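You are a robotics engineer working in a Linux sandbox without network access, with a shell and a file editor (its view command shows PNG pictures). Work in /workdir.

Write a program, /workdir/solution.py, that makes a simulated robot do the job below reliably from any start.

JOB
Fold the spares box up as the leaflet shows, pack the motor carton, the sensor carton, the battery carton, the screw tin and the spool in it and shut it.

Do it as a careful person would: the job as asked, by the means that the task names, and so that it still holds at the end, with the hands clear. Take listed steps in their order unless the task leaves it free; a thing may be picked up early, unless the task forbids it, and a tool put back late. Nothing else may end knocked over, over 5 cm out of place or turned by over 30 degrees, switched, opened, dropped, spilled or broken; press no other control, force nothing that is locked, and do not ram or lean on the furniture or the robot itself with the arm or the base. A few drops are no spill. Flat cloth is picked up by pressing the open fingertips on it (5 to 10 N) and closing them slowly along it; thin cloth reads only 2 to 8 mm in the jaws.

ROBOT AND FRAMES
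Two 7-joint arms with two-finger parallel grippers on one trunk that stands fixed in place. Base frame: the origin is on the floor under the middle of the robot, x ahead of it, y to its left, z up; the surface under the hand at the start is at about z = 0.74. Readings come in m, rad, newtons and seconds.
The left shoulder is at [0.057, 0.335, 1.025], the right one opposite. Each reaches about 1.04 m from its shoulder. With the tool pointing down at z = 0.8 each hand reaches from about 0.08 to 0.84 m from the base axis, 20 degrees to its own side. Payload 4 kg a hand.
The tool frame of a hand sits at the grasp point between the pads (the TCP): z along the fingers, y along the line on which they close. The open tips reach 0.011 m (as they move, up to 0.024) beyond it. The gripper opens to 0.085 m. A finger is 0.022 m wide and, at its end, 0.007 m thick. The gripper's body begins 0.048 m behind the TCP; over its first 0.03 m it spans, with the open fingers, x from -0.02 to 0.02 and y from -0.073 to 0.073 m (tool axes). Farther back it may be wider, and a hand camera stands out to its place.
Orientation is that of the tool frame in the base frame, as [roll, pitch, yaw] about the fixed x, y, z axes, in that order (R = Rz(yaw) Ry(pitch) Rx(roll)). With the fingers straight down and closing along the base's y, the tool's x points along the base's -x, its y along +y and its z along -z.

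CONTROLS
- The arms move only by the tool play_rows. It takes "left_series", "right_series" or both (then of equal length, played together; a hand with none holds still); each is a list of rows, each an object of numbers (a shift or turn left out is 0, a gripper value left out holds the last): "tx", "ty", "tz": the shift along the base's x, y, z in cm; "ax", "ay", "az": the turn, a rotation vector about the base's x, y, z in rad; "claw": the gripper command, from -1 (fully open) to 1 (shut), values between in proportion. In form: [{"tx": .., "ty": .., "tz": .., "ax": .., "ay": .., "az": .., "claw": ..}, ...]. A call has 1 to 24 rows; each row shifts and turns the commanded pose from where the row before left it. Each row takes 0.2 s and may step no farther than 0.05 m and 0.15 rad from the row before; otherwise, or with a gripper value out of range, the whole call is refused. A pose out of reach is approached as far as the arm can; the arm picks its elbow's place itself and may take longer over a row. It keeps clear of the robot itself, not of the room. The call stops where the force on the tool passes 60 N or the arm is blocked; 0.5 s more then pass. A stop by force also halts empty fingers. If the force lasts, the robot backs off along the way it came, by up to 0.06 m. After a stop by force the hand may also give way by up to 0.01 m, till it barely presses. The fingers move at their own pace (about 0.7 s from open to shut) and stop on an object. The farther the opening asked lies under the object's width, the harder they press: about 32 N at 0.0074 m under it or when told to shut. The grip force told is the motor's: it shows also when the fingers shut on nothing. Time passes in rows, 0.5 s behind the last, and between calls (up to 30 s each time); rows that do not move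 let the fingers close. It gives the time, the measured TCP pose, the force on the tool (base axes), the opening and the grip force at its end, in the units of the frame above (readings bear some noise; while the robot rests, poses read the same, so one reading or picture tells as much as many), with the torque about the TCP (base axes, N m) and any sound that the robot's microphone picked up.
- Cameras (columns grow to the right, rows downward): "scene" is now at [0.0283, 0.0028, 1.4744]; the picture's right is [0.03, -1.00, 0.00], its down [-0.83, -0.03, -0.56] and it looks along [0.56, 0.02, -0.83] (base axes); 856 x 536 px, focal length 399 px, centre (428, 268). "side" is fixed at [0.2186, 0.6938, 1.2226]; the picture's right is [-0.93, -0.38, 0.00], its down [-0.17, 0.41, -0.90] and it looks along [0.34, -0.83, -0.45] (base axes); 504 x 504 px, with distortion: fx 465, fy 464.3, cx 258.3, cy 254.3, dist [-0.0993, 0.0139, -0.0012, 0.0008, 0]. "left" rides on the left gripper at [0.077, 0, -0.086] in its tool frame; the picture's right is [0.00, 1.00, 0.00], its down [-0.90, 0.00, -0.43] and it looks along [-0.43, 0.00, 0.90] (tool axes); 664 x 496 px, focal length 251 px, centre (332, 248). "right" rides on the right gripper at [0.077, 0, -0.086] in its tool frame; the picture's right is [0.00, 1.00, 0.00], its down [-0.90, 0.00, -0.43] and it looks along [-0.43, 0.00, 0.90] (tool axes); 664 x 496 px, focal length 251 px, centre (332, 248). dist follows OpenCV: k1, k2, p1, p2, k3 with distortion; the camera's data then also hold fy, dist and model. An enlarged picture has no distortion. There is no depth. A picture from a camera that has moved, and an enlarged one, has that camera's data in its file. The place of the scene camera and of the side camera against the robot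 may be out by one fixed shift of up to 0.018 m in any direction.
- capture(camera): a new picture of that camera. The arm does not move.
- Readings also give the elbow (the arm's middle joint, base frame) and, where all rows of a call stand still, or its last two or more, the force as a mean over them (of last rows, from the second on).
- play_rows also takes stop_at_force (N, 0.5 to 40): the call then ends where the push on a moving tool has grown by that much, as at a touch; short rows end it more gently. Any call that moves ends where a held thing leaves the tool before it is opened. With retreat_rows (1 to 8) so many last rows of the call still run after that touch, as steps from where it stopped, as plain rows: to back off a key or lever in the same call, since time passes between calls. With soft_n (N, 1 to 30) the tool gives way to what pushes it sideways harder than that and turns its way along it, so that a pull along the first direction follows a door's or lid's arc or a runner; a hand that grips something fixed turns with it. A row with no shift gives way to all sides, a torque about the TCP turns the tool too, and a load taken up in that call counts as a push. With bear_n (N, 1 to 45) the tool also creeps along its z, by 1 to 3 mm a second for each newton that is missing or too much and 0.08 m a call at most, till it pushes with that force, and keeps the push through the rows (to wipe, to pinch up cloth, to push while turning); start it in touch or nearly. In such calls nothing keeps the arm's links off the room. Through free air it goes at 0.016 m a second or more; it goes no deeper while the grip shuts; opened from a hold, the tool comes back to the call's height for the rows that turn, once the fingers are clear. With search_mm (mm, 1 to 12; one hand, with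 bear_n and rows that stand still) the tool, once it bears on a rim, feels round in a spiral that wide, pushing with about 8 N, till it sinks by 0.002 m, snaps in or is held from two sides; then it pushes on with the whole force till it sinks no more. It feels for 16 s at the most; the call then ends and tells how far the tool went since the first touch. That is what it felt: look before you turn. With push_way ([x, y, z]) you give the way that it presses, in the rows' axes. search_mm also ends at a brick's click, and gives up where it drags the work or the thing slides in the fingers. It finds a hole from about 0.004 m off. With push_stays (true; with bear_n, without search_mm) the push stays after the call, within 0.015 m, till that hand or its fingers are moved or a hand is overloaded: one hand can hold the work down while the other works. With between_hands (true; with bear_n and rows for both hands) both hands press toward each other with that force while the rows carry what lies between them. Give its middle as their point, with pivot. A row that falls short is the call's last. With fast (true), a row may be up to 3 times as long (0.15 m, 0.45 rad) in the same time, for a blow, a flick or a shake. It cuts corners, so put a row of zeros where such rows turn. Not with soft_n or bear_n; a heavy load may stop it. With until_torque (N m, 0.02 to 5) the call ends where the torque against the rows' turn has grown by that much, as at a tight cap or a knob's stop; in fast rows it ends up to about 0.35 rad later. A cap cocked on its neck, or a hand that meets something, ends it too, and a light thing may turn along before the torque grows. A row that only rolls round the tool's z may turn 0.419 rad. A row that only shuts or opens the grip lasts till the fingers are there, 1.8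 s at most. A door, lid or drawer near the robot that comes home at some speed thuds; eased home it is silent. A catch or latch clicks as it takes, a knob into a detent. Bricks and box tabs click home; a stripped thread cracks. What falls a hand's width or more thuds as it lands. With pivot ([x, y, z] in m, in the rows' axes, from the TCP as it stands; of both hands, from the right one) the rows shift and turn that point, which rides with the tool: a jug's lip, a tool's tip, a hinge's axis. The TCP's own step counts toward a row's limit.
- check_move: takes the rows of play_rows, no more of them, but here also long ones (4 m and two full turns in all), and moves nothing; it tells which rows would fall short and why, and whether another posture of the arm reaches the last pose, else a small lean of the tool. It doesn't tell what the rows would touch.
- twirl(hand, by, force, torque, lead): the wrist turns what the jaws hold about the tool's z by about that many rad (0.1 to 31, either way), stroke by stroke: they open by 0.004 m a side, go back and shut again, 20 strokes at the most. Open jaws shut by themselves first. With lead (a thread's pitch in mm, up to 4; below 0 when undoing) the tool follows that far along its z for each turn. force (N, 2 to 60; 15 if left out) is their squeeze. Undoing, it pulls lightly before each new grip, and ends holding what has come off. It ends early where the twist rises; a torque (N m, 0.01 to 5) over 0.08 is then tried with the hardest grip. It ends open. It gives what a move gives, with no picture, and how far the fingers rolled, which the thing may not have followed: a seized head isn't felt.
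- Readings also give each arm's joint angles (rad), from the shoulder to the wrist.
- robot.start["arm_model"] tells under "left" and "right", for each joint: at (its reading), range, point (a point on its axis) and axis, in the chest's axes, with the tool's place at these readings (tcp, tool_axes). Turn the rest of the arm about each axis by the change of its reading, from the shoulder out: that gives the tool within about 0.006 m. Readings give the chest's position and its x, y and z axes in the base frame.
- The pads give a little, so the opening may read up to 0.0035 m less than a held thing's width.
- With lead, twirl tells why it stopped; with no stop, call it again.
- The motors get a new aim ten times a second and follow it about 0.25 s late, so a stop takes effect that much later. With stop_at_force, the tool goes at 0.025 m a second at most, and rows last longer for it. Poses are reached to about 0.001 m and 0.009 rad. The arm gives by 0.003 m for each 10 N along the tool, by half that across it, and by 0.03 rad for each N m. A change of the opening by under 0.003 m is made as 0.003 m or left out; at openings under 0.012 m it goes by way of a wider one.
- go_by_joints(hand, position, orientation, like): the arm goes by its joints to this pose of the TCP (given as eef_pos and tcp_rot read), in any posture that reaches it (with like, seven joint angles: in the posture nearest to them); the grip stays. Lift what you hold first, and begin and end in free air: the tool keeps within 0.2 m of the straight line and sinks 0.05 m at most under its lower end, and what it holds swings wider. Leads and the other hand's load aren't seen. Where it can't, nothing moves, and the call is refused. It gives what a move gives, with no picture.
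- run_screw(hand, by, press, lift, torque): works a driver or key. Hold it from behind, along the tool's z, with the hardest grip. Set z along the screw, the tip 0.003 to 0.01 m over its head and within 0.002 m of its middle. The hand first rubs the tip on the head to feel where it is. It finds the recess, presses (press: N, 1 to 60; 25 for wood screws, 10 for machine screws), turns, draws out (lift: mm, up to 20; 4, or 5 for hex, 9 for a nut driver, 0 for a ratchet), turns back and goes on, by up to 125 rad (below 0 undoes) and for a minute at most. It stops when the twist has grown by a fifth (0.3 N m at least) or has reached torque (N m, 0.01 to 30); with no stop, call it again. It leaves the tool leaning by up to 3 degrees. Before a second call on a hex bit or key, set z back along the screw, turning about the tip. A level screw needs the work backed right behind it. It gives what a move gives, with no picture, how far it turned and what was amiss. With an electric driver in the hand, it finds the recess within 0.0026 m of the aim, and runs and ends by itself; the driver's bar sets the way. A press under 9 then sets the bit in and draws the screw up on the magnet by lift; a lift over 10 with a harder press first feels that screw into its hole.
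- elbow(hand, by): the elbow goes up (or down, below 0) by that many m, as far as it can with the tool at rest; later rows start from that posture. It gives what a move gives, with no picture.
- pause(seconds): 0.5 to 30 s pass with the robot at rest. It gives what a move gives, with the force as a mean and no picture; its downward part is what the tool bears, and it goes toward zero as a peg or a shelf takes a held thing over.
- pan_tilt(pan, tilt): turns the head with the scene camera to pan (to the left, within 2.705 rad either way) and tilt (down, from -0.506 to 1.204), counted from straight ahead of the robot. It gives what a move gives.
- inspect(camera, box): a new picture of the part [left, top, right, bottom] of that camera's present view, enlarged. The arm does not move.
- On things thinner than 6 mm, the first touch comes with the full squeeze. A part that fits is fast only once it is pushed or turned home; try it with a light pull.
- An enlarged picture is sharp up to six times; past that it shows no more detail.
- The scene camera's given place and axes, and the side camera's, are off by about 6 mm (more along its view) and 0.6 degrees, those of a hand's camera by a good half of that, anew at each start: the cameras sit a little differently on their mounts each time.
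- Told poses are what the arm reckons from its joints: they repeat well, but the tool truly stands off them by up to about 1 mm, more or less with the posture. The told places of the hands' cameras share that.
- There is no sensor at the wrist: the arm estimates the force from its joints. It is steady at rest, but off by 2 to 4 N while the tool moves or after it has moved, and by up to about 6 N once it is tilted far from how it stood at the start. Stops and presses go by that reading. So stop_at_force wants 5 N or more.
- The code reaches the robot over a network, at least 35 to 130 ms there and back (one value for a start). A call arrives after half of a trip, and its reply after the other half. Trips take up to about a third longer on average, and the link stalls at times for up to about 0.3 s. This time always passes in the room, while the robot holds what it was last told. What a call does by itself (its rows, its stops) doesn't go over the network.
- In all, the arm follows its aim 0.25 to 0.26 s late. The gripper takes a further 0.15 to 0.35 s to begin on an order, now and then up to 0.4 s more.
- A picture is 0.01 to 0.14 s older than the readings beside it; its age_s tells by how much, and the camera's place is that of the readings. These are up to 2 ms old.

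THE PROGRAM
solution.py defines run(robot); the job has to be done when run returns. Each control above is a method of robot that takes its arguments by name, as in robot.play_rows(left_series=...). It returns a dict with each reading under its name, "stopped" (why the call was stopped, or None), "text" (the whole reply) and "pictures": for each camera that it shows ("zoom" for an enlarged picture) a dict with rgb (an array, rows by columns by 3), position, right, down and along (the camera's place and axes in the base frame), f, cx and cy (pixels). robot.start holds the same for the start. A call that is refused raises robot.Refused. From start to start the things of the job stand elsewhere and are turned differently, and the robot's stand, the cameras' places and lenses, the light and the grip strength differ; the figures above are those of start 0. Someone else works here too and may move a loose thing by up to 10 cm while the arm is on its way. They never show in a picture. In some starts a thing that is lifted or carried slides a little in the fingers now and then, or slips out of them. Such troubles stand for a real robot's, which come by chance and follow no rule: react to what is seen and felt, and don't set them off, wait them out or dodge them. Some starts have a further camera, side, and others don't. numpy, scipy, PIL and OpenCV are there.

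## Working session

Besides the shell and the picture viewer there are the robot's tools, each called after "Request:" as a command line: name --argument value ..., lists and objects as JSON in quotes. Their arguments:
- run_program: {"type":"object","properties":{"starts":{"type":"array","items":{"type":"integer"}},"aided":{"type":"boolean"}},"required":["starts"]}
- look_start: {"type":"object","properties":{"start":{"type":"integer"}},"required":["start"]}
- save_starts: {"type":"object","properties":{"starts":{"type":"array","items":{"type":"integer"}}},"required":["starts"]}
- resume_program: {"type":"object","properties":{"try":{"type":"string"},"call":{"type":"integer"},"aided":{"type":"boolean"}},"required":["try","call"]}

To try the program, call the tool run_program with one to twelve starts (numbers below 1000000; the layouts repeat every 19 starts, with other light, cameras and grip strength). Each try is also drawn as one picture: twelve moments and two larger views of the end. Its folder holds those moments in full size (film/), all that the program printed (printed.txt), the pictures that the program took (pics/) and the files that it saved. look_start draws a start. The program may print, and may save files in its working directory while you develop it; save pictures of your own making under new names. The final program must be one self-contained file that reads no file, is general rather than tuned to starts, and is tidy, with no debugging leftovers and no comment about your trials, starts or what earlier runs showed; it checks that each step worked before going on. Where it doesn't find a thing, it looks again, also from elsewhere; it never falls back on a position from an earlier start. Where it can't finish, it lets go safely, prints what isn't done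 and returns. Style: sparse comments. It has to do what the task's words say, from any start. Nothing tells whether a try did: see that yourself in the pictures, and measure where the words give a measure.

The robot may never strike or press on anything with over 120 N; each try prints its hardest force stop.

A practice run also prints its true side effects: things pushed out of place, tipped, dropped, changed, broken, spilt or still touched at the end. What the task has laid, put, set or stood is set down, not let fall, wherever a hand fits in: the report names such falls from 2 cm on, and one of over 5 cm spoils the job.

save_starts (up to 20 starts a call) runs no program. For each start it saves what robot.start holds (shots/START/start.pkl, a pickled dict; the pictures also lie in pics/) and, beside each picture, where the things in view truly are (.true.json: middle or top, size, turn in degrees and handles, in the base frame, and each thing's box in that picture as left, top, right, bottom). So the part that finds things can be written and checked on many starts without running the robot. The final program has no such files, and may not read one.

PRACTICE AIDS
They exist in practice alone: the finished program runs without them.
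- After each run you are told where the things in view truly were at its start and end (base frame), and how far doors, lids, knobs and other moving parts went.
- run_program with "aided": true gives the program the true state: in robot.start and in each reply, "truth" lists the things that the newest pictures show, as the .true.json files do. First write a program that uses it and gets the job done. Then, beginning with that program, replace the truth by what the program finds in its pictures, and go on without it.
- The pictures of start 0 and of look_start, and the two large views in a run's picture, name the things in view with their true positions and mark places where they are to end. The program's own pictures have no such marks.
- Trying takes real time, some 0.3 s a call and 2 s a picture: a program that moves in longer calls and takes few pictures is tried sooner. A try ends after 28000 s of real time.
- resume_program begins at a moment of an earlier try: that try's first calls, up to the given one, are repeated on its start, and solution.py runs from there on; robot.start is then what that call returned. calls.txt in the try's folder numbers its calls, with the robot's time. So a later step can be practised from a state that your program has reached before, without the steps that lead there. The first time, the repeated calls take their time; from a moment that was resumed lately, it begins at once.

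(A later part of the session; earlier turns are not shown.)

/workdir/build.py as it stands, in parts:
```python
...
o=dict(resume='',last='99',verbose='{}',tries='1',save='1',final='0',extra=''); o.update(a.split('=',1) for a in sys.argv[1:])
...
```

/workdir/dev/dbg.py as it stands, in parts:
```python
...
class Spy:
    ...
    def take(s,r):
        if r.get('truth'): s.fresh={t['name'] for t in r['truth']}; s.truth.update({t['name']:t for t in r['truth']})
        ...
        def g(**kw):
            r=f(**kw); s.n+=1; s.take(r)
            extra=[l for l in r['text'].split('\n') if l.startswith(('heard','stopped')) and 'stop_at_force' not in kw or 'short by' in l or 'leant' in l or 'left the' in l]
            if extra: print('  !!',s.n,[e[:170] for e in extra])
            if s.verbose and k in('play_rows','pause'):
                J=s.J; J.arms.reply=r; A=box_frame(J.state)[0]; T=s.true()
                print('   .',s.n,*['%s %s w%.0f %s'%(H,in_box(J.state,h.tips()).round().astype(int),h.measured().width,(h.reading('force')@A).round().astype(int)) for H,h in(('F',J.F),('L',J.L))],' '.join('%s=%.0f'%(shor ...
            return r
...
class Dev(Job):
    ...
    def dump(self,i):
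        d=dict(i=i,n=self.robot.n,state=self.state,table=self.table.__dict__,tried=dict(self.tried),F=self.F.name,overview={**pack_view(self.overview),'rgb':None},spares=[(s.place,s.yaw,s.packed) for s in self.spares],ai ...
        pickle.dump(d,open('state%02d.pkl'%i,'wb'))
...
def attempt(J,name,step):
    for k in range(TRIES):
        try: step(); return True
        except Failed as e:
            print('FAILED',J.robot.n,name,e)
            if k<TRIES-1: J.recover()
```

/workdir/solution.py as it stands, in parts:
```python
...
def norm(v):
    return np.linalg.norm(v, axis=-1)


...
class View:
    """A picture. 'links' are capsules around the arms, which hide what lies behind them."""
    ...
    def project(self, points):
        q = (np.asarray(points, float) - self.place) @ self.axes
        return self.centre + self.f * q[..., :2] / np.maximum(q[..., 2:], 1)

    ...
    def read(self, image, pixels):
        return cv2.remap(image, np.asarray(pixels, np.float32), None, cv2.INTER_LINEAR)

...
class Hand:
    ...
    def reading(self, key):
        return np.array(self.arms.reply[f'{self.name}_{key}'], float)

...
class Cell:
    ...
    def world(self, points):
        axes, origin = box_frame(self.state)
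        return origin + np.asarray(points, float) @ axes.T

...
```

```bash
cd /workdir && cat src/f_job.py; cat build.py; cat dev/dbg.py
```

```text
# ---------------------------------------------------------------- the job

def on_face(angle, along, off=CARD):
    """Outward distance from the crease, and height, of a point on the outer face of a panel raised by that angle."""
    return along * cos(angle) + off * sin(angle), CARD + along * sin(angle) - off * cos(angle)


def between(start, goal, share):
    return {**start, **{k: start[k] + share * (goal[k] - start[k]) for k in POSE}}


def within(flat, x0, x1, y0, y1):
    return (flat[..., 0] > x0) & (flat[..., 0] < x1) & (flat[..., 1] > y0) & (flat[..., 1] < y1)


class Job(Cell):

    # ---- making room

    def in_the_way(self, goal, points):
        """Which points lie where the blank slides to its goal, or where the fingers work there."""
        flat = in_box(goal, points)
        needed = within(flat, -185, 0, -62, -8) | within(flat, -172, 0, 185, 245) | within(flat, -45, 45, -265, 360)
        for share in np.linspace(0, 1, 7):
            needed |= blank_distance(between(self.state, goal, share), points) < (8 if share else 2)
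        return needed

    def working_pose(self):
        yaw = self.state['yaw'] - wrap(self.state['yaw'], 180)
        taken, options = GRID[self.table.taken][::3], []
        for shift in range(-80, 121, 10):
            goal = {**self.state, 'x': max(self.table.edge + 170, 425), 'y': (60 + shift) * self.F.side, 'yaw': yaw}
            flat = in_box(goal, taken)
            crowded = within(flat, -165, 165, -200, 330) | within(flat, -65, 65, -310, 400)
            seams = (goal['y'] - self.table.seams) * self.F.side
            on_seam = ((abs(seams + 180) < 22) | (abs(seams - 310) < 20)).any()
            moves = sum(self.in_the_way(goal, s.points()).any() for s in self.spares)
            options.append((abs(shift) + 5 * crowded.sum() + 60 * on_seam + 25 * moves, goal))
        return min(options, key=lambda o: o[0])[1]

    def set_aside(self, spare, goal):
        self.find([spare])
        hand = self.plan_grasp(spare).hand
        blocked = self.table.taken | ~self.table.top | self.in_the_way(goal, GRID)
        blocked |= silhouette(self.overview, [s.points() for s in self.spares if s is not spare])
        room = np.minimum(free_distance(blocked), 60)
        room -= 10 * (abs(GRID[0, :, 1, None] - self.table.seams) < 35).any(1)
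        grasp = self.pick(spare)
        span = norm((GRID - grasp.hand.shoulder)[..., :2])
        score = room - norm(GRID - spare.place) / 40 - 100 * (abs(span - 500) > 190)
        self.put(spare, grasp, GRID[np.unravel_index(score.argmax(), score.shape)], grasp.swing)
        self.park(grasp.hand)

    def drag(self, goal):
        spots = {self.F: (0, -40, 15), self.L: (0, 190, 15)}
        for hand, spot in spots.items():
            self.travel(hand, hand.pose(self.world(spot), lean(Y * hand.side, 10), 0, 0))
            hand.touch(22)
        starts = {hand: hand.shifted(-2.5 * Z) for hand in spots}
        origin, ways = self.world(0 * Z), {hand: [] for hand in spots}
        count = int(max(norm(box_frame(goal)[1] - origin) / 6, abs(goal['yaw'] - self.state['yaw']))) + 2
        for share in np.linspace(0, 1, count):
            state = between(self.state, goal, share)
            twist = turn(Z * (state['yaw'] - self.state['yaw']))
            for hand, start in starts.items():
                tips = box_frame(state)[1] + twist @ (start.place + reach(0) * start.axes[:, 2] - origin)
                ways[hand].append(Pose(tips - reach(0) * start.axes[:, 2], start.axes, 0))
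        self.arms.move(ways)
        self.arms.move({hand: [hand.shifted(30 * Z)] for hand in spots})
        self.state = between(self.state, goal, .7)

    def make_room(self):
        self.track()
        goal = self.working_pose()
        for spare in self.spares:
            if self.in_the_way(goal, spare.points()).any():
                self.set_aside(spare, goal)
        for attempt in range(7):
            if abs(self.state['x'] - goal['x']) < 5 and abs(self.state['y'] - goal['y']) < 10 \
                    and abs(self.state['yaw'] - goal['yaw']) < 2.5:
                return self.park()
            self.drag(between(self.state, goal, 1.5 if attempt else 1.1))
            self.track()
        raise Failed('the blank does not slide into place')

    # ---- folding

    def hold(self, hand, spot, force, preload=0 * X, angle=30):
        """Presses the box to the table, and braces against the other hand's push."""
        self.travel(hand, self.pose(hand, (*spot, 20), lean(Y if hand is self.L else -Y, angle), 0, 0))
        hand.touch(26)
        hand.bear(force, box_frame(self.state)[0] @ preload)

    def nose(self, hand, root, out, swing):
        """Poses of the open hand that put its outer pad's end at a distance out from the root and at a height."""
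        return lambda s, h, angle=3: self.pose(hand, root + out * s + Z * h, lean(out, angle), swing, OPEN, out)

    def lift_edge(self, hand, nose, length, push):
        """The pad's friction lifts the edge of a panel that lies flat on the table."""
        self.travel(hand, nose(length + 8, 10))
        hand.touch(15)
        table = hand.measured().place[2] - nose(0, 0).place[2]
        way = [nose(length - 1 - push * k, table - 1) for k in (0, .5, 1)]
        way += [nose((length - push + 1) * cos(a) - 2, table + 1 + (length - 7) * sin(a))
                for a in (5, 12, 20, 28, 36, 44, 52)]
        hand.go(way)
        self.arms.wait(2)
        hand.go([nose(length + 12, length - 10)])

    def crease(self, name, along, length, fold, wanted):
        """Bends a panel well past the angle at which it is to rest, for the card springs back."""
        panel = PANELS[name]
        out, on_floor = panel.outward, panel.parent == 'floor'
        hand, holder = (self.F, self.L) if on_floor else (self.L, self.F)
        nose = self.nose(hand, (panel.hinge + along) * [1, 1, 0], out, 0 if name == 'flap' else 270)
        self.track({name: range(0, 112, 4)} if self.tried[name] else ())
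        if wanted[0] < self.state[name]:
            return
        self.tried[name] += 1
        self.hold(holder, (0, 45) if on_floor else (0, 145), 36, 6 * out)
        self.track()
        if self.state[name] < 14:
            self.lift_edge(hand, nose, length, 14 if on_floor else 11)
            self.state[name] = 20
            self.track({name: range(0, 40, 4)})
        else:
            self.travel(hand, nose(length + 12, length))
        start, radius = max(self.state[name], 18), .7 * length
        way = [nose(length * cos(a), max(4, length * sin(a) + CARD + radius - length))
               for a in np.linspace(min(start, 80), 85, 7)]
        arc = [nose(*on_face(a, radius)) for a in np.linspace(95, fold, 8)]
        hand.go([nose(length + 12, max(4, length * sin(start) - 12))] + way + arc, 12)
        self.arms.wait(10)
        hand.go(arc[::-2] + [nose(length - 5, radius), nose(length, 100)], 15)
        holder.rise(20)
        self.state[name] = .55 * fold
        self.track({name: range(0, 112, 4)})
        if self.state[name] < wanted[0]:
            raise Failed(f'the {name} rests at {self.state[name]:.0f} degrees')

    def fold_ear(self, name):
        """The half-open fingers push the ear round and then slide over it and its wall."""
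        hand, holder = (self.F, self.L) if name.startswith('front') else (self.L, self.F)
        out, along = X * SIGNS[name[-1]], PANELS[name].outward
        self.track({name: range(-20, 112, 4)})
        self.hold(holder, -45 * along[:2], 25)
        self.track()

        def fork(a, b):
            return self.pose(hand, out * a + along * b + 22 * Z, lean(-X, 5 * (out @ X > 0)), 270, 32, -out)

        self.travel(hand, fork(120, 108))
        hand.go([fork(*p) for p in ((95, 108), (77, 102), (69, 88), (68, 65), (68, 45))], 10)
        self.arms.wait(8)
        hand.go([fork(68, 70), fork(70, 100)], 10)
        hand.rise(80)
        holder.rise(20)
        self.park()
        self.state[name] = 88
        self.track({name: range(-20, 112, 4)})
        if self.state[name] < 70:
            raise Failed(f'the {name} rests at {self.state[name]:.0f} degrees')

    def raise_front(self):
        hand = self.F
        nose = self.nose(hand, -END * Y, -Y, 0)
        self.track()
        self.hold(self.L, (0, 30), 36, -6 * Y)
        self.track()
        self.lift_edge(hand, self.nose(hand, -(END + WALL + 3) * Y, -Y, 0), TOP + INNER - 3, 13)
        self.state['top'] = 18
        self.track({'top': range(0, 60, 4)})
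        way = [nose(113, 40, 45)] + [nose(s, h, 45) for s, h in ((113, 7), (73, 7), (61, 8), (51, 9), (43, 11))]
        way += [nose(*on_face(a, 40), b) for a, b in ((25, 42), (40, 36), (55, 30), (70, 25), (85, 22), (95, 20))]
        hand.go(way[:2])
        hand.go(way[2:], 7)
        self.arms.wait(6)
        hand.go([nose(18, 40, 20), nose(38, 35, 20), nose(58, 40, 20), nose(75, 130, 25)], 15)
        self.state['front'] = 52
        self.track({'front': range(0, 72, 4), 'top': range(0, 100, 5)})
        if self.state['front'] < 35:
            raise Failed('the front wall did not rise')

    def lock_front(self):
        """One hand rolls the inner wall over and holds it; the other presses the wall's top till the tabs click."""
        hand, other = self.F, self.L

        def fork(s, h, width, angle):
            return self.pose(hand, (35, -s, h), lean(-Y, angle), 0, width, Y)

        self.travel(hand, fork(152, 68, 60, 25))
        hand.go([fork(*k) for k in ((115, 74, 60, 25), (90, 81, 60, 25), (66, 80, 60, 25), (48, 69, 60, 25),
                                    (40, 51, 58, 25))], 7)
        for k in ((41, 41, 45, 22), (48, 29, 34, 17), (56, 22, 24, 10), (62, 19, 16, 4), (68, 17, 9, 0)):
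            hand.go([fork(*k)] * 2, 7)
        loose, tight = fork(56.5, 16, 22, 0), fork(73.2, 16, 0, 0)
        hand.go([tight] * 2)
        self.arms.wait(2)
        hand.go([loose] * 3)
        self.state.update(front=90, top=50, inner=110)
        other.rise(70)
        other.travel(self.pose(other, (-58, -72, 75), lean((-1, 2, 0), 33), 270, 0), 90)
        other.touch(35)
        clicks = self.arms.clicks
        for _ in range(3):
            other.bear(32)
            hand.go([tight] * 3)
            self.arms.wait(1)
            if self.arms.clicks >= clicks + 2:
                break
            other.bear(8)
            self.arms.wait(1)
            other.bear(35)
            if self.arms.clicks >= clicks + 2:
                break
            hand.go([loose] * 3)
        other.rise(50)
        hand.set_width(30)
        hand.rise(70)
        self.state.update(front=90, top=88, inner=91)
        self.park(swing=0)
        self.track({'front': range(40, 96, 5)})
        if self.state['front'] < 82:
            raise Failed('the front wall did not lock')

    def raise_back(self):
        """A pull at a wing breaks the back wall's crease, and a push from under the lid sets it."""
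        hand = self.L
        self.track()
        self.hold(self.F, (25, -15), 30, angle=25)
        self.track()

        def pinch(back, lid, width, away=0):
            twist = turn(X * (back + lid))
            z = twist @ unit(lean(Y, 30) - .1 * X)
            s, h = on_face(back, WALL, 0)
            tips = np.array([0, END + s, h]) + twist @ [-86, 90, 11] - z * away
            return self.pose(hand, tips, z, 270, 0)._replace(width=width)

        self.travel(hand, pinch(0, 0, 30, 70))
        hand.go([pinch(0, 0, 30)])
        hand.set_width(0)
        if hand.measured().width < .5:
            raise Failed('the wing is not in the fingers')
        hand.go([pinch(back, lid, 0) for back, lid in ((10, 0), (20, -2), (35, -4), (50, -6), (62, -8))], 8)
        self.arms.wait(7)
        hand.go([pinch(back, lid, 0) for back, lid in ((50, -4), (40, -2), (33, 0))], 10)
        hand.set_width(30)
        hand.go([pinch(33, 0, 30, 70)])
        self.state['back'] = 23
        self.track({'back': range(0, 50, 3)})
        nose = self.nose(hand, END * Y, Y, 0)
        self.travel(hand, nose(208, 120, 45))
        hand.go([nose(203, 22, 45), nose(175, 22, 45)])
        hand.go([nose(*on_face(a, r), b) for a, r, b in ((14, 170, 45), (25, 168, 45), (40, 166, 45), (55, 164, 42),
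                                                         (70, 160, 38), (85, 155, 33), (95, 150, 30))], 15)
        self.arms.wait(10)
        hand.go([nose(*on_face(a, r), b) for a, r, b in ((80, 158, 35), (65, 164, 40), (50, 168, 45), (42, 172, 45),
                                                         (40, 215, 45))], 20)
        self.state['back'] = 42
        self.F.rise(20)
        hand.rise(100)
        self.park(swing=0)
        self.track({'back': range(0, 70, 3)})
        if self.state['back'] < 30:
            raise Failed('the back wall did not rise')

    # ---- packing and shutting

    def pack(self, spare):
        self.track()
        grasp = self.pick(spare)
        hand, place = grasp.hand, self.world(spare.slot)
        swing = wrap(hand.swing_toward(box_frame(self.state)[0][:, 0]))
        self.put(spare, grasp, place, swing)
        self.park(hand)
        if abs(in_box(self.state, spare.points())[:, :2]).max(0).tolist() > [82, 62] and 0:
            raise Failed(f'the {spare.name} is not in its place')

    def shut(self):
        F, L = self.F, self.L
        self.track()

        def stop(y, h, angle):
            z = lean(-Y, angle)
            return self.pose(F, np.array([0, y, h]) - 11 * np.cross(X, z), z, 270, OPEN)

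        def fork(s, h, angle, width):
            z = lean(Y, angle)
            return self.pose(L, np.array([0, s, h]) + 3.5 * np.cross(X, z), z, 0, width, -Y)

        def pushing(angle, along, off=4.5):
            s, h = on_face(angle, along, off)
            return fork(END + s, h, 55, 0)

        def on_lid(angle, along, width=OPEN):
            s, h = on_face(90 + angle, along, 4.5)
            return fork(END + s, WALL + h, min(55, np.degrees(np.arccos((2 - s) / 88.5))), width)

        self.travel(F, stop(-90, 38, 35))
        F.go([stop(-78.5, 38, 35)], 7)
        self.travel(L, pushing(35, 215, 20))
        L.go([pushing(35, 170, 15)])
        L.go([pushing(*k) for k in ((50, 168), (62, 163), (75, 155), (85, 145), (95, 135))], 15)
        L.go([on_lid(15, 80, w) for w in np.linspace(0, OPEN, 12)], 15)
        L.go([on_lid(*k) for k in ((28, 75), (40, 72), (50, 72), (60, 74), (74, 77))], 6)
        F.go([stop(-100, 40, 30), stop(-108, 76, 25)], 15)
        F.go([stop(y, h, 22) for y, h in ((-88, 75), (-78, 71), (-70, 68), (-63, 66))], 4)
        L.go([on_lid(78, 78), on_lid(83, 80)], 3)
        F.go([stop(-75, 68, 22), stop(-100, 68, 25)], 10)
        L.go([on_lid(86, 81), on_lid(90, 82), on_lid(92, 82)], 3)
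        self.arms.wait(8)
        L.go([L.shifted(box_frame(self.state)[0] @ [0, 3, 10])], 4)
        L.rise(70)
        self.state.update(back=88, lid=92, flap=88)
        self.park(swing=0)
        self.arms.wait(5)
        self.track({'back': range(40, 96, 5), 'lid': range(30, 96, 5)})
        if self.state['back'] + self.state['lid'] < 172:
            raise Failed('the lid did not stay shut')

    def steps(self):
        yield 'find the blank and the spares', self.survey
        yield 'make room', self.make_room
        for s in '-+':
            yield 'fold a side wall', lambda: self.crease('side' + s, -35 * Y, WALL, 154, (76, 95))
        for name in ('front ear-', 'front ear+', 'back ear-', 'back ear+'):
            yield 'fold an ear', lambda: self.fold_ear(name)
        yield 'raise the front wall', self.raise_front
        yield 'lock the front wall', self.lock_front
        yield 'fold the flap', lambda: self.crease('flap', 20 * X, FLAP, 105, (48, 70))
        for s in '+-':
            yield 'fold a wing', lambda: self.crease('wing' + s, 222 * Y, WING, 172, (92, 110))
        yield 'raise the back wall', self.raise_back
        for spare in self.spares:
            yield f'pack the {spare.name}', lambda: self.pack(spare)
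        yield 'shut the lid', self.shut


import sys,glob,pickle,base64,zlib
o=dict(resume='',last='99',verbose='{}',tries='1',save='1',final='0',extra=''); o.update(a.split('=',1) for a in sys.argv[1:])
src=''.join(open(f).read() for f in sorted(glob.glob('/workdir/src/[a-f]_*.py')))
if o['final']=='1': src+=open('/workdir/src/g_run.py').read()
else:
    blob=''
    if o['resume']:
        run,i=o['resume'].split(':'); raw=open(f'/workdir/runs/{run}/state{int(i):02d}.pkl','rb').read(); blob=base64.b64encode(zlib.compress(raw)).decode(); print('resume',run,'call',pickle.loads(raw)['n'])
    src+=f"RESUME={blob!r}\nLAST={o['last']}\nVERBOSE={o['verbose']}\nTRIES={o['tries']}\nSAVE={o['save']}\n"+open('/workdir/dev/dbg.py').read()+(open(o['extra']).read() if o['extra'] else '')
open('/workdir/solution.py','w').write(src); compile(src,'solution.py','exec')
import pickle, time, base64, zlib, traceback
np.set_printoptions(suppress=True, precision=1, linewidth=200)
NAMES={'front wall':'front','wall top':'top','inner wall':'inner','back wall':'back','lid':'lid','lid flap':'flap'}
for a,s in(('right','+'),('left','-')): NAMES.update({a+' side':'side'+s,a+' front ear':'front ear'+s,a+' back ear':'back ear'+s,a+' lid wing':'wing'+s})
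def short(n): return ''.join(w[:2 if ' ' not in n else 1] for w in n.rstrip('+-').split())+(n[-1] if n[-1] in '+-' else '')
class Spy:
    def __init__(s,robot,n=0): s.r=robot; s.start=robot.start; s.Refused=robot.Refused; s.n=n; s.truth={}; s.fresh=set(); s.take(robot.start); s.verbose=False; s.J=None
    def take(s,r):
        if r.get('truth'): s.fresh={t['name'] for t in r['truth']}; s.truth.update({t['name']:t for t in r['truth']})
    def __getattr__(s,k):
        f=getattr(s.r,k)
        def g(**kw):
            r=f(**kw); s.n+=1; s.take(r)
            extra=[l for l in r['text'].split('\n') if l.startswith(('heard','stopped')) and 'stop_at_force' not in kw or 'short by' in l or 'leant' in l or 'left the' in l]
            if extra: print('  !!',s.n,[e[:170] for e in extra])
            if s.verbose and k in('play_rows','pause'):
                J=s.J; J.arms.reply=r; A=box_frame(J.state)[0]; T=s.true()
                print('   .',s.n,*['%s %s w%.0f %s'%(H,in_box(J.state,h.tips()).round().astype(int),h.measured().width,(h.reading('force')@A).round().astype(int)) for H,h in(('F',J.F),('L',J.L))],' '.join('%s=%.0f'%(short(n),T[n]) for n in s.verbose if n in T),'box %.0f %.0f'%tuple(in_box(J.state,np.array([T['x'],T['y'],0]))[:2]) if 'x' in T else '')
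            return r
        return g
    def true(s,fresh=False):
        T={}
        if 'spares box' not in s.truth: return T
        b=s.truth['spares box']; mir=cos(b['yaw'])>0
        T=dict(x=b['centre'][0]*1000,y=b['centre'][1]*1000,yaw=b['yaw'])
        for n,t in s.truth.items():
            if n[11:] in NAMES and 'now' in t and (n in s.fresh or not fresh):
                k=NAMES[n[11:]]
                if mir and k[-1] in '+-': k=k[:-1]+'+-'[k[-1]=='+']
                T[k]=t['now']
        return T
def pack_view(v): return dict(camera=v.camera,links=v.links,rgb=v.rgb.astype(np.uint8),position=(v.told_place+TABLE)/1000,right=v.told_axes[:,0],down=v.told_axes[:,1],along=v.told_axes[:,2],f=v.f,cx=v.centre[0]+.5,cy=v.centre[1]+.5)
class Dev(Job):
    def zoom(self,*a,**k): self.last_view=super().zoom(*a,**k); return self.last_view
    def track(self,unsure=(),*a,**k):
        before=dict(self.state)
        try: super().track(unsure,*a,**k)
        finally:
            T=self.robot.true(); Fr=self.robot.true(True); s=self.state
            print(' track',self.robot.n,'%.0f %.0f %.1f'%(s['x'],s['y'],s['yaw']),'err %.1f %.1f %.1f'%(s['x']-T['x'],s['y']-T['y'],wrap(s['yaw']-T['yaw'])) if T else '','agree %.2f'%agreement([self.last_view],s),' '.join('%s=%.0f(%s%.0f)'%(short(n),s[n],'' if n in Fr else '~',T.get(n,-99)) for n in dict(unsure)))
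            if SAVE: pickle.dump(dict(view=pack_view(self.last_view),before=before,after=s,unsure=dict(unsure),truth=T,fresh=Fr),open('t%04d.pkl'%self.robot.n,'wb'))
    def spot(self,spare,view,middle,span,least):
        score,place,yaw=spare.match(view,middle,span); t=self.robot.truth.get(spare.name)
        print(' spot',self.robot.n,spare.name,view.camera,'%.2f'%score,place,'%.0f'%yaw,*(['err',(place-np.array(t['centre'])*1000)[:2],'%.0f'%(0 if spare.round else wrap(yaw-t['yaw'],180))] if t else []))
        if SAVE and score<.6: pickle.dump(dict(view=pack_view(view),state=self.state,name=spare.name,middle=middle,span=span,truth=t),open('s%04d.pkl'%self.robot.n,'wb'))
        return super().spot(spare,view,middle,span,least)
    def dump(self,i):
        d=dict(i=i,n=self.robot.n,state=self.state,table=self.table.__dict__,tried=dict(self.tried),F=self.F.name,overview={**pack_view(self.overview),'rgb':None},spares=[(s.place,s.yaw,s.packed) for s in self.spares],aims=[tuple(h.aim) for h in self.arms.hands],truth=self.robot.truth,extra={k:v for k,v in self.__dict__.items() if k in('goal',)})
        pickle.dump(d,open('state%02d.pkl'%i,'wb'))
    def load(self,d):
        self.state=d['state']; self.table=Table.__new__(Table); self.table.__dict__=d['table']; self.tried=Counter(d['tried']); self.__dict__.update(d['extra'])
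        self.F,self.L=self.arms.hands if d['F']=='left' else self.arms.hands[::-1]
        self.overview=View('scene',{**d['overview'],'rgb':np.zeros((536,856,3))}).mount(self.state); self.robot.n=d['n']; self.robot.truth={**d['truth'],**self.robot.truth}
        for s,k in zip(self.spares,d['spares']): s.place,s.yaw,s.packed=k
        for h,a in zip(self.arms.hands,d['aims']): h.aim=h.aim._replace(width=a[2])
def run(robot):
    robot=Spy(robot); J=robot.J=Dev(robot); first=0
    if RESUME: d=pickle.loads(zlib.decompress(base64.b64decode(RESUME))); J.load(d); first=d['i']
    for i,(name,step) in enumerate(J.steps()):
        if i<first: continue
        if i>LAST: break
        if i: J.dump(i)
        print('STEP',i,name,'call',robot.n,'elbows',[h.reading('elbow').round(2).tolist() for h in J.arms.hands] if 0 else '')
        robot.verbose=VERBOSE.get(i,False)
        if not attempt(J,name,step): break
    else: i+=1
    if J.table: J.dump(i)
    print('END',i,'call',robot.n,' '.join('%s=%.0f'%(short(n),v) for n,v in robot.true().items()))
def attempt(J,name,step):
    for k in range(TRIES):
        try: step(); return True
        except Failed as e:
            print('FAILED',J.robot.n,name,e)
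            if k<TRIES-1: J.recover()
```

```bash
cd /workdir && cat runs/039_start1/printed.txt; cat runs/038_start1/printed.txt; ls runs/039_start1 runs/039_start1/film; grep -n -i "ear" dev/lib*.py dev/e*.py | head -30
```

```text
STEP 4 fold an ear call 117 elbows 
 track 118 428 -36 -0.1 err -0.1 -0.8 -0.1 agree 0.59 fe-=-20(~-5)
 track 122 428 -36 -0.1 err 0.2 -0.4 -0.1 agree 0.59 
 track 130 430 -35 0.8 err 0.7 -1.2 -0.2 agree 0.68 fe-=3(~3)
FAILED 130 fold an ear the front ear- rests at 3 degrees
END 4 call 130 x=429 y=-34 ya=1 fe-=3 to=-0 in=1 fr=0 wi-=0 si-=85 wi+=0 li=-0 be+=-18 ba=0 fl=0 be-=-8 si+=88 fe+=-18
STEP 0 find the blank and the spares call 0 elbows 
STEP 1 make room call 41 elbows 
 track 42 382 -108 -0.5 err 0.1 -0.5 0.5 agree 0.88 
 spot 43 motor carton scene 1.00 [586.   37.5   0. ] -0 err [-1.  -0.5] -0
 spot 44 motor carton scene 0.99 [586.   37.8   0. ] -0 err [-1.  -0.2] -0
 spot 47 motor carton left 1.00 [586.2  37.7   0. ] -0 err [-0.8 -0.3] -0
 spot 60 motor carton left 1.00 [585.7 277.3   0. ] 0 err [-0.3  0.3] 0
 track 68 421 -41 -0.4 err 0.3 -0.6 0.6 agree 0.85 
 track 75 424 -33 -0.3 err 0.4 -0.6 -0.3 agree 0.86 
STEP 2 fold a side wall call 76 elbows 
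 track 77 424 -33 -0.2 err 0.4 -0.6 -0.2 agree 0.88 
 track 81 426 -34 -0.4 err 0.0 -0.9 -0.4 agree 0.87 
 track 88 426 -36 -1.5 err 0.2 -0.9 0.5 agree 0.86 si-=25(26)
 track 93 427 -35 -1.6 err 0.1 -1.0 0.4 agree 0.81 si-=86(85)
STEP 3 fold a side wall call 93 elbows 
 track 94 427 -35 -1.6 err 0.1 -1.0 0.4 agree 0.81 
 track 98 427 -35 -1.6 err 0.3 -0.3 0.4 agree 0.81 
 track 104 432 -36 -0.2 err 0.5 -1.0 -0.2 agree 0.82 si+=21(22)
 track 109 428 -36 -0.1 err -0.0 -0.8 -0.1 agree 0.59 si+=89(88)
STEP 4 fold an ear call 109 elbows 
 track 110 428 -36 -0.1 err -0.1 -0.8 -0.1 agree 0.59 
 track 117 428 -36 -0.1 err 37.9 -32.8 4.9 agree 0.01 fe-=88(-5)
FAILED 117 fold an ear the box is not where it was
END 4 call 117 x=390 y=-3 ya=-5 fe-=-5 to=0 in=0 fr=-0 wi-=0 si-=85 wi+=0 li=-0 be+=-18 ba=0 fl=0 be-=-8 si+=88 fe+=-18
runs/039_start1:
calls.txt
film
film.png
pics
printed.txt
solution.py
state04.pkl
t0118.pkl
t0122.pkl
t0130.pkl

runs/039_start1/film:
00_0s.png
01_19s.png
02_35s.png
03_56s.png
04_68s.png
05_88s.png
06_103s.png
07_126s.png
08_143s.png
09_170s.png
10_199s.png
11_232s.png
dev/lib0.py:45:        if r['stopped'] or 'bear_n' in kw or 'soft_n' in kw:
dev/lib1.py:70:        if bad or 'bear_n' in kw or 'soft_n' in kw:
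dev/lib1.py:76:        s.go(**{H:[s.rel(H,0*Z)]*4},bear_n=n,push_stays=True,push_way=[0,0,-1])
dev/lib1.py:77:        if np.any(pre): s.go(**{H:[s.rel(H,pre)]*3},bear_n=n,push_stays=True,push_way=[0,0,-1])
dev/lib2.py:32:        s.go(**{H:[s.rel(H,0*Z)]*4},bear_n=n,push_stays=True,push_way=[0,0,-1])
dev/lib2.py:33:        if np.any(pre): s.go(**{H:[s.rel(H,pre)]*3},bear_n=n,push_stays=True,push_way=[0,0,-1])
dev/lib2.py:58:def ear(B,H,sg,q=45):
dev/lib2.py:62:    B.go(**{H:[Q(*k) for k in((95,108),(77,102),(69,88),(68,65),(68,q))]},step=.01); B.wait(8); B.rep('ear held',H,off)
dev/lib2.py:63:    B.snap('ear%s%d'%(H,sg))
dev/lib2.py:64:    B.go(**{H:[Q(68,70),Q(70,100)]},step=.01); B.rep('ear',H,off)
dev/e1.py:10:    r=B.go(right=[B.cmd['right']]*4,bear_n=15,push_stays=True,push_way=[0,0,-1]); print(r['text']); B.show()
dev/e15.py:1:def fine(B,tag=''): print(B.n,tag,' '.join('%s=%.1f'%(n[11:],t['now']) for n,t in B.truth.items() if 'now' in t and n in B.fresh and abs(t['now'])>5 and 'ear' not in n),'w',B.last['left_width'],'F',B.at('F'),B.force('F'),'L',B.at('L'),B.force('L'))
dev/e15.py:8:    B.go(L=[B.rel('L',0*Z)]*4,bear_n=25,push_stays=True,push_way=[0,0,-1]); fine(B,'held')
dev/e16.py:1:def fine(B,tag=''): print(B.n,tag,' '.join('%s=%.1f'%(n[11:],t['now']) for n,t in B.truth.items() if 'now' in t and n in B.fresh and abs(t['now'])>5 and 'ear' not in n and 'side' not in n),'w',B.last['left_width'],'F',B.at('F'),B.force('F'),'L',B.at('L'),B.force('L'))
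dev/e17.py:1:def fine(B,tag=''): print(B.n,tag,' '.join('%s=%.1f'%(n[11:],t['now']) for n,t in B.truth.items() if 'now' in t and n in B.fresh and abs(t['now'])>5 and 'ear' not in n and 'side' not in n),'w',B.last['left_width'],B.last['left_finger_force'],'F',B.at('F'),B.force('F'))
dev/e18.py:1:def fine(B,tag=''): print(B.n,tag,' '.join('%s=%.1f'%(n[11:],t['now']) for n,t in B.truth.items() if 'now' in t and n in B.fresh and abs(t['now'])>5 and 'ear' not in n and 'side' not in n),'w',B.last['left_width'],B.last['left_finger_force'],'F',B.at('F'),B.force('F'))
dev/e3.py:6:    B.go(right=[(p+ex*.008+ey*.002,R)]*6,bear_n=36,push_stays=True,push_way=[0,0,-1])
dev/e6.py:6:    ear(B,'F',-1); ear(B,'F',1)
dev/e6.py:9:    ear(B,'L',-1); ear(B,'L',1)
```

```bash
cd /workdir && cat dev/lib1.py dev/lib2.py; cat dev/mont.py dev/tv.py
```

```text
import numpy as np, time, pickle
from PIL import Image
from scipy.spatial.transform import Rotation as Rot
np.set_printoptions(suppress=True, precision=1, linewidth=200)
X,Y,Z=np.eye(3)
rad=np.radians
def unit(v):
    v=np.asarray(v,float); return v/np.linalg.norm(v)
def rv(v): return Rot.from_rotvec(v).as_matrix()
def tip(claw):
    w=42.5*(1-claw)/2
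    return w, 11+np.sqrt(57.15**2-(w-4.9)**2)-43.04-.9*(1-w/42.5)
class Bot:
    "box frame in mm: x toward the robot, y toward the lid; hand F is on the front wall's side, L on the lid's"
    def __init__(s,robot):
        s.r=robot; s.last=robot.start; s.truth={}; s.cams={}; s.note(robot.start)
        s.cmd={h:s.pose(h) for h in('left','right')}; s.n=0
        s.locate()
    def locate(s):
        b=s.truth['spares box']; s.c=np.array([*b['centre'][:2],.74]); M=rv(Z*rad(b['yaw']))
        s.mir=M[0,0]>0
        if s.mir: M=M*[-1,1,1]
        s.M=M; s.h=dict(F='right',L='left') if s.mir else dict(F='left',L='right')
    def note(s,r):
        if 'left_eef_pos' in r: s.last=r
        if r.get('truth'): s.fresh={t['name'] for t in r['truth']}
        for t in r.get('truth',[]) or []: s.truth[t['name']]=t
        return r
    def pose(s,h):
        return np.array(s.last[h+'_eef_pos'],float),Rot.from_euler('xyz',s.last[h+'_tcp_rot']).as_matrix()
    def W(s,p): return s.c+s.M@np.array(p,float)/1000
    def P(s,p,z,cam,off=(0,0,24),claw=None):
        "pose with tool point at p; z along fingers, cam = rough tool x; off = (tool x, box-frame vector giving side of y or 0, tool z)"
        z=unit(s.M@np.array(z,float)); x=s.M@np.array(cam,float); x=unit(x-(x@z)*z); y=np.cross(z,x)
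        R=np.c_[x,y,z]; oy=off[1]
        if np.ndim(oy): oy=np.linalg.norm(oy)*np.sign((s.M@oy)@y)
        q=s.W(p)-R@np.array([off[0],oy,off[2]])/1000
        return (q,R) if claw is None else (q,R,claw)
    def at(s,H,off=(0,0,24)):
        p,R=s.pose(s.h[H]); oy=off[1]
        if np.ndim(oy): oy=np.linalg.norm(oy)*np.sign((s.M@oy)@R[:,1])
        return s.M.T@(p+R@np.array([off[0],oy,off[2]])/1000-s.c)*1000
    def rel(s,H,d,claw=None):
        p,R=s.cmd[s.h[H]]; q=p+s.M@np.array(d,float)/1000
        return (q,R) if claw is None else (q,R,claw)
    def force(s,H): return s.M.T@s.last[s.h[H]+'_force']
    def rows(s,h,way,step,turn):
        p,R=s.cmd[h]; out=[]
        for w in way:
            q,S=w[0],w[1]
            d=q-p; a=Rot.from_matrix(S@R.T).as_rotvec()
            n=max(1,int(np.ceil(max(np.linalg.norm(d)/step,np.linalg.norm(a)/turn))))
            for i in range(n):
                row=dict(tx=100*d[0]/n,ty=100*d[1]/n,tz=100*d[2]/n,ax=a[0]/n,ay=a[1]/n,az=a[2]/n)
                if len(w)>2: row['claw']=w[2]
                out.append({k:float(v) for k,v in row.items()})
            p,R=q,S
        s.cmd[h]=(p,R)
        return out
    def go(s,F=None,L=None,step=.04,turn=.14,**kw):
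        ser={s.h[H]:s.rows(s.h[H],w,step,turn) for H,w in(('F',F),('L',L)) if w}
        n=max(map(len,ser.values()))
        for v in ser.values(): v+= [{'tx':0.}]*(n-len(v))
        bad=False
        for i in range(0,n,24):
            r=s.note(s.r.play_rows(**{h+'_series':v[i:i+24] for h,v in ser.items()},**kw)); s.n+=1
            extra=[l for l in r['text'].split('\n') if not l.startswith(('t:','left_','right_','chest','head pan','left joints','right joints')) and 'as much as was asked' not in l]
            if extra: print('  !!',s.n,extra)
            if r['stopped'] or any('short' in l for l in extra): bad=True; break
        if bad or 'bear_n' in kw or 'soft_n' in kw:
            for h in ser: s.cmd[h]=s.pose(h)
        return r
    def hold(s,H,p,z,cam,n=30,pre=(0,0,0),claw=1):
        s.go(**{H:[s.P(np.add(p,[0,0,60]),z,cam,claw=claw),s.P(np.add(p,[0,0,10]),z,cam)]})
        s.go(**{H:[s.P(np.add(p,[0,0,-8]),z,cam)]},stop_at_force=6)
        s.go(**{H:[s.rel(H,0*Z)]*4},bear_n=n,push_stays=True,push_way=[0,0,-1])
        if np.any(pre): s.go(**{H:[s.rel(H,pre)]*3},bear_n=n,push_stays=True,push_way=[0,0,-1])
    def free(s,H,up=60):
        s.cmd[s.h[H]]=s.pose(s.h[H]); s.go(**{H:[s.rel(H,Z*up)]}); s.cmd[s.h[H]]=s.pose(s.h[H])
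    def angles(s):
        return ' '.join('%s%s=%.0f'%('' if n in s.fresh else '~',''.join(w[0] for w in n[11:].split()) if n[11:]!='lid' else 'lid',t['now']) for n,t in s.truth.items() if 'now' in t and abs(t['now'])>.6)
    def rep(s,tag,H='F',off=(0,0,24)):
        b=s.truth['spares box']
        print(s.n,tag,s.at(H,off).round().astype(int),'F',s.force(H).round().astype(int),s.angles(),(s.M.T@(b['centre']-s.c)*1000).round().astype(int)[:2],b['yaw'])
    def snap(s,name,cam='side',at=(0,0,20),size=.15):
        if at is None: r=s.note(s.r.capture(camera=cam)); P=r['pictures'][cam]
        else:
            if cam not in s.cams: s.cams[cam]=s.r.start['pictures'].get(cam) or s.r.capture(camera=cam)['pictures'][cam]; s.n+=cam not in s.r.start['pictures']
            c=s.cams[cam]; d=s.W(at)-c['position']; z=d@c['along']
            u=c['cx']+c['f']*(d@c['right'])/z; v=c['cy']+c['f']*(d@c['down'])/z; k=c['f']*size/z
            r=s.note(s.r.inspect(camera=cam,box=[int(u-k),int(v-k*.7),int(u+k),int(v+k*.7)])); P=r['pictures']['zoom']
        s.n+=1
        Image.fromarray(P['rgb']).save(name+'.png')
def lean(u,deg): return -Z*np.cos(rad(deg))-unit(u)*np.sin(rad(deg))
def claw(w): return float(1-2*w/85.2)
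def reach(w): return 11+np.sqrt(57.15**2-(w/2-4.9)**2)-43.04-.9*(1-w/85)
def tilt(z):
    a=np.cross(-Z,z); n=np.linalg.norm(a)
    return rv(a/n*np.arctan2(n,-z[2])) if n>1e-9 else np.eye(3)
def camdir(H,z,psi):
    s=1 if H=='F' else -1
    return tilt(unit(z))@[np.cos(rad(psi)),s*np.sin(rad(psi)),0]
class Rig(Bot):
    def psi(s,H):
        R=s.M.T@s.cmd[s.h[H]][1]; x=tilt(R[:,2]).T@R[:,0]
        return (np.degrees(np.arctan2(x[1]*(1 if H=='F' else -1),x[0]))+45)%360-45,R[:,2]
    def Q(s,H,p,z,psi,off=(0,0,24),w=None): return s.P(p,z,camdir(H,z,psi),off,None if w is None else claw(w))
    def path(s,H,goal,psi,high=130):
        p0=s.M.T@(s.cmd[s.h[H]][0]-s.c)*1000; p1=s.M.T@(goal[0]-s.c)*1000
        a0,z0=s.psi(H); z1=s.M.T@goal[1][:,2]
        a=p0+Z*max(0,high-p0[2]); b=p1+Z*max(0,high-p1[2])
        way=[s.Q(H,a,z0,a0,(0,0,0))]
        n=int(max(abs(psi-a0)/60,1))+1
        for t in np.arange(1,n+1)/n: way.append(s.Q(H,a+(b-a)*t,z0+(z1-z0)*t,a0+(psi-a0)*t,(0,0,0))+goal[2:])
        return way+[goal]
    def travel(s,H,p,z,psi,off=(0,0,24),w=None,high=130):
        return s.go(**{H:s.path(H,s.Q(H,p,z,psi,off,w),psi,high)},step=.048,turn=.148)
    def park(s,H,psi=None):
        s.cmd[s.h[H]]=s.pose(s.h[H])
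        s.travel(H,[0,-220 if H=='F' else 260,230],-Z,s.psi(H)[0] if psi is None else psi)
    def press(s,H,p,z,psi,n=30,pre=(0,0,0),w=0):
        off=(0,0,reach(w))
        s.travel(H,np.add(p,Z*12),z,psi,off,w)
        s.go(**{H:[s.Q(H,np.add(p,-Z*8),z,psi,off)]},stop_at_force=6)
        s.go(**{H:[s.rel(H,0*Z)]*4},bear_n=n,push_stays=True,push_way=[0,0,-1])
        if np.any(pre): s.go(**{H:[s.rel(H,pre)]*3},bear_n=n,push_stays=True,push_way=[0,0,-1])
    def wait(s,t): s.note(s.r.pause(seconds=t)); s.n+=1
def square(B,goal):
    B.park('F',270)
    B.press('L',[0,60,3],-Z,0,12,w=85)
    p,R=B.cmd[B.h['L']]; yaw=np.arctan2(-B.M[1,0],-B.M[0,0]); T=rv(-Z*yaw)
    q=np.array([*goal,.74])+T@(p-B.c)
    B.go(L=[(q,T@R)],step=.01,turn=.04); B.locate(); B.rep('squared','L')
    B.free('L',30)
def side(B,sg):
    u=X*sg; nose=(0,u*42.5,11); y=-35*Y
    B.press('L',[0,45,3],lean(Y,30),0,36,pre=u*6); B.locate()
    z=lean(u,3); Q=lambda p:B.Q('F',p,z,270,nose)
    B.travel('F',u*146+y+Z*10,z,270,nose,85)
    B.go(F=[Q(u*146+y-Z*5)],stop_at_force=6); z0=B.at('F',nose)[2]
    way=[Q(u*x+y+Z*(z0-1)) for x in(138,130,124)]
    for a in (5,12,20,28,36,44,52): way.append(Q(u*(89.5+35*np.cos(rad(a)))+y+Z*(z0+1+41*np.sin(rad(a)))))
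    B.go(F=way); B.rep('lifted','F',nose); B.wait(2)
    B.go(F=[Q(u*150+y+Z*38)]); B.rep('free','F',nose); B.locate()
    z=lean(u,25)
    def pol(a,r=32,off=1.5):
        a=rad(a); return Q(u*(91.5+r*np.cos(a)+off*np.sin(a))+y+Z*(1.5+r*np.sin(a)-off*np.cos(a)))
    B.go(F=[Q(u*150+y+Z*6),Q(u*135+y+Z*6)]+[pol(a) for a in np.linspace(20,150,12)],step=.012); B.wait(10); B.rep('held','F',nose)
    B.go(F=[pol(a) for a in np.linspace(140,60,6)],step=.012); B.rep('side','F',nose)
    B.free('F',70); B.free('L',20)
def ear(B,H,sg,q=45):
    u=X*sg; v=-Y if H=='F' else Y; w=32; off=(0,-u*w/2,reach(w)); B.locate()
    Q=lambda a,b:B.Q(H,u*a+v*b+Z*14,-Z,270,off)
    B.travel(H,u*122+v*108+Z*14,-Z,270,off,w)
    B.go(**{H:[Q(*k) for k in((95,108),(77,102),(69,88),(68,65),(68,q))]},step=.01); B.wait(8); B.rep('ear held',H,off)
    B.snap('ear%s%d'%(H,sg))
    B.go(**{H:[Q(68,70),Q(70,100)]},step=.01); B.rep('ear',H,off)
import sys,glob
from PIL import Image,ImageDraw
def mont(files,out,w=640,cols=3):
    ims=[Image.open(f).convert('RGB') for f in files]
    ims=[i.resize((w,int(i.height*w/i.width))) for i in ims]; h=max(i.height for i in ims)
    W=Image.new('RGB',(w*min(cols,len(ims)),h*((len(ims)+cols-1)//cols)))
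    for k,(i,f) in enumerate(zip(ims,files)):
        ImageDraw.Draw(i).text((4,2),f.split('/')[-1][:-4],fill='red',font_size=18); W.paste(i,((k%cols)*w,(k//cols)*h))
    W.save(out)
if __name__=='__main__':
    mont(sys.argv[3:],'/workdir/pics/m.png',int(sys.argv[1]),int(sys.argv[2]))
import pickle,glob,sys,time,os
exec(''.join(open(f).read() for f in sorted(glob.glob('/workdir/src/[a-f]_*.py'))))
np.set_printoptions(suppress=True,precision=2,linewidth=200)
def draw(view,state,k=1):
    e=Edges(view,state); off,found=e.search(3); im=cv2.resize(view.rgb.astype(np.uint8),None,fx=k,fy=k,interpolation=cv2.INTER_CUBIC)
    for p,o,f in zip(e.pixels,off,found):
        q=((p+.5)*k-.5).round().astype(int); cv2.circle(im,tuple(map(int,q)),1,(255,255,0) if f and abs(o)<1 else (255,0,0),-1)
    return im
def V(P,st=None): return View(P['camera'],P,P['links']).mount(st or {})
def show(rows): 
    rows=[np.hstack(r) if isinstance(r,list) else r for r in rows]; w=max(r.shape[1] for r in rows)
    cv2.imwrite('/workdir/pics/m.png',np.vstack([np.pad(r,((0,0),(0,w-r.shape[1]),(0,0))) for r in rows]).astype(np.uint8)[...,::-1])
```

```bash
cd /workdir && cat dev/e6.py; sed -n 64,70p dev/lib2.py; cat runs/039_start1/calls.txt | tail -24 | cut -c1-250; python3 dev/mont.py 640 3 runs/039_start1/film/{09,10,11}*.png
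```

```text
def run(robot):
    B=Rig(robot)
    square(B,(.52,.10))
    side(B,1); side(B,-1)
    B.press('L',[0,45,3],lean(Y,30),0,20)
    ear(B,'F',-1); ear(B,'F',1)
    B.free('L',20); B.park('L',270)
    B.press('F',[0,-45,3],lean(-Y,30),0,20)
    ear(B,'L',-1); ear(B,'L',1)
    B.free('F',20); B.park('F',0); B.park('L',0)
    B.snap('end'); B.snap('end2','scene',size=.2); B.rep('end')
    B.go(**{H:[Q(68,70),Q(70,100)]},step=.01); B.rep('ear',H,off)
99 175.9 s play_rows
100 177.2 s play_rows
101 179.9 s play_rows
102 182.6 s pause
103 183.6 s play_rows
104 183.7 s inspect
105 188.2 s play_rows
106 198.8 s pause
107 202.1 s play_rows
108 202.9 s play_rows
109 203.0 s inspect
110 203.2 s inspect
111 205.2 s play_rows
112 206.8 s play_rows
113 208.8 s play_rows
114 208.9 s inspect
115 211.6 s play_rows
116 214.6 s play_rows
117 223.2 s pause
118 225.2 s play_rows
119 227.2 s play_rows
120 228.0 s play_rows
121 232.1 s play_rows
122 232.2 s inspect
```

View /workdir/pics/m.png

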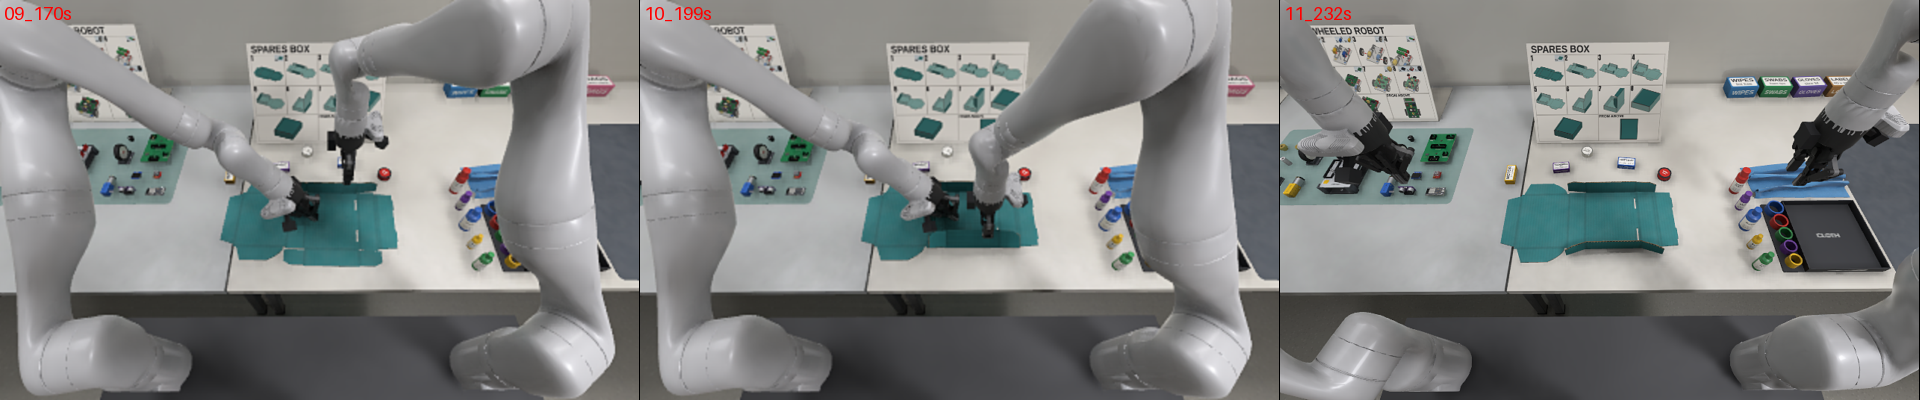

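```bash
cd /workdir && python3 - <<'E'
import re
s=open('dev/dbg.py').read()
s=s.replace("""        if not attempt(J,name,step): break
    else: i+=1
    if J.table: J.dump(i)
""","""        if not attempt(J,name,step): failed=True; break
    else: i+=1
    if J.table and not failed: J.dump(i)
""").replace("first=0\n","first=0; failed=False\n")
s=s.replace("""        def g(**kw):
            r=f(**kw)""","""        def g(**kw):
            ser=[q for q in kw if q.endswith('_series')]
            if s.verbose and SPLIT and ser and len(kw)==len(ser) and len(kw[ser[0]])>SPLIT and max(abs(r.get(c,0)) for r in kw[ser[0]] for c in('tx','ty','tz'))<2.01:
                text=''
                for i in range(0,len(kw[ser[0]]),SPLIT):
                    r=g(**{q:kw[q][i:i+SPLIT] for q in ser}); text+=r['text']+'\\n'
                    if r['stopped'] or 'short by' in r['text']: break
                return {**r,'text':text}
            r=f(**kw)""")
s=s.replace("""            return r
        return g""","""                if SNAP and k=='play_rows':
                    cam=SNAP if SNAP in s.start['pictures'] else 'scene'; v=J.overview if cam=='scene' else View(cam,s.start['pictures'][cam]) if cam in s.start['pictures'] else None
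                    px=v.project(J.world([0,0,30])[None])[0]; q=v.f*190/norm(J.world([0,0,30])-v.place)
                    z=s.r.inspect(camera=cam,box=[int(px[0]-q),int(px[1]-q*.63),int(px[0]+q),int(px[1]+q*.63)]); s.n+=1; s.take(z); cv2.imwrite('v%04d.png'%(s.n-1),z['pictures']['zoom']['rgb'][...,::-1])
            return r
        return g""")
s=s.replace(""",'elbows',[h.reading('elbow').round(2).tolist() for h in J.arms.hands] if 0 else '')""",")")
open('dev/dbg.py','w').write(s)
s=open('build.py').read()
s=s.replace("extra='')","extra='',split='0',snap='')").replace("""SAVE={o['save']}\\n\"""","""SAVE={o['save']}\\nSPLIT={o['split']}\\nSNAP={o['snap']!r}\\n\"""")
open('build.py','w').write(s)
E
python3 build.py last=4 verbose="{4:['front ear-','side-']}" split=2 snap=scene && grep -n "SPLIT=" solution.py
```

```text
1235:SPLIT=2
```

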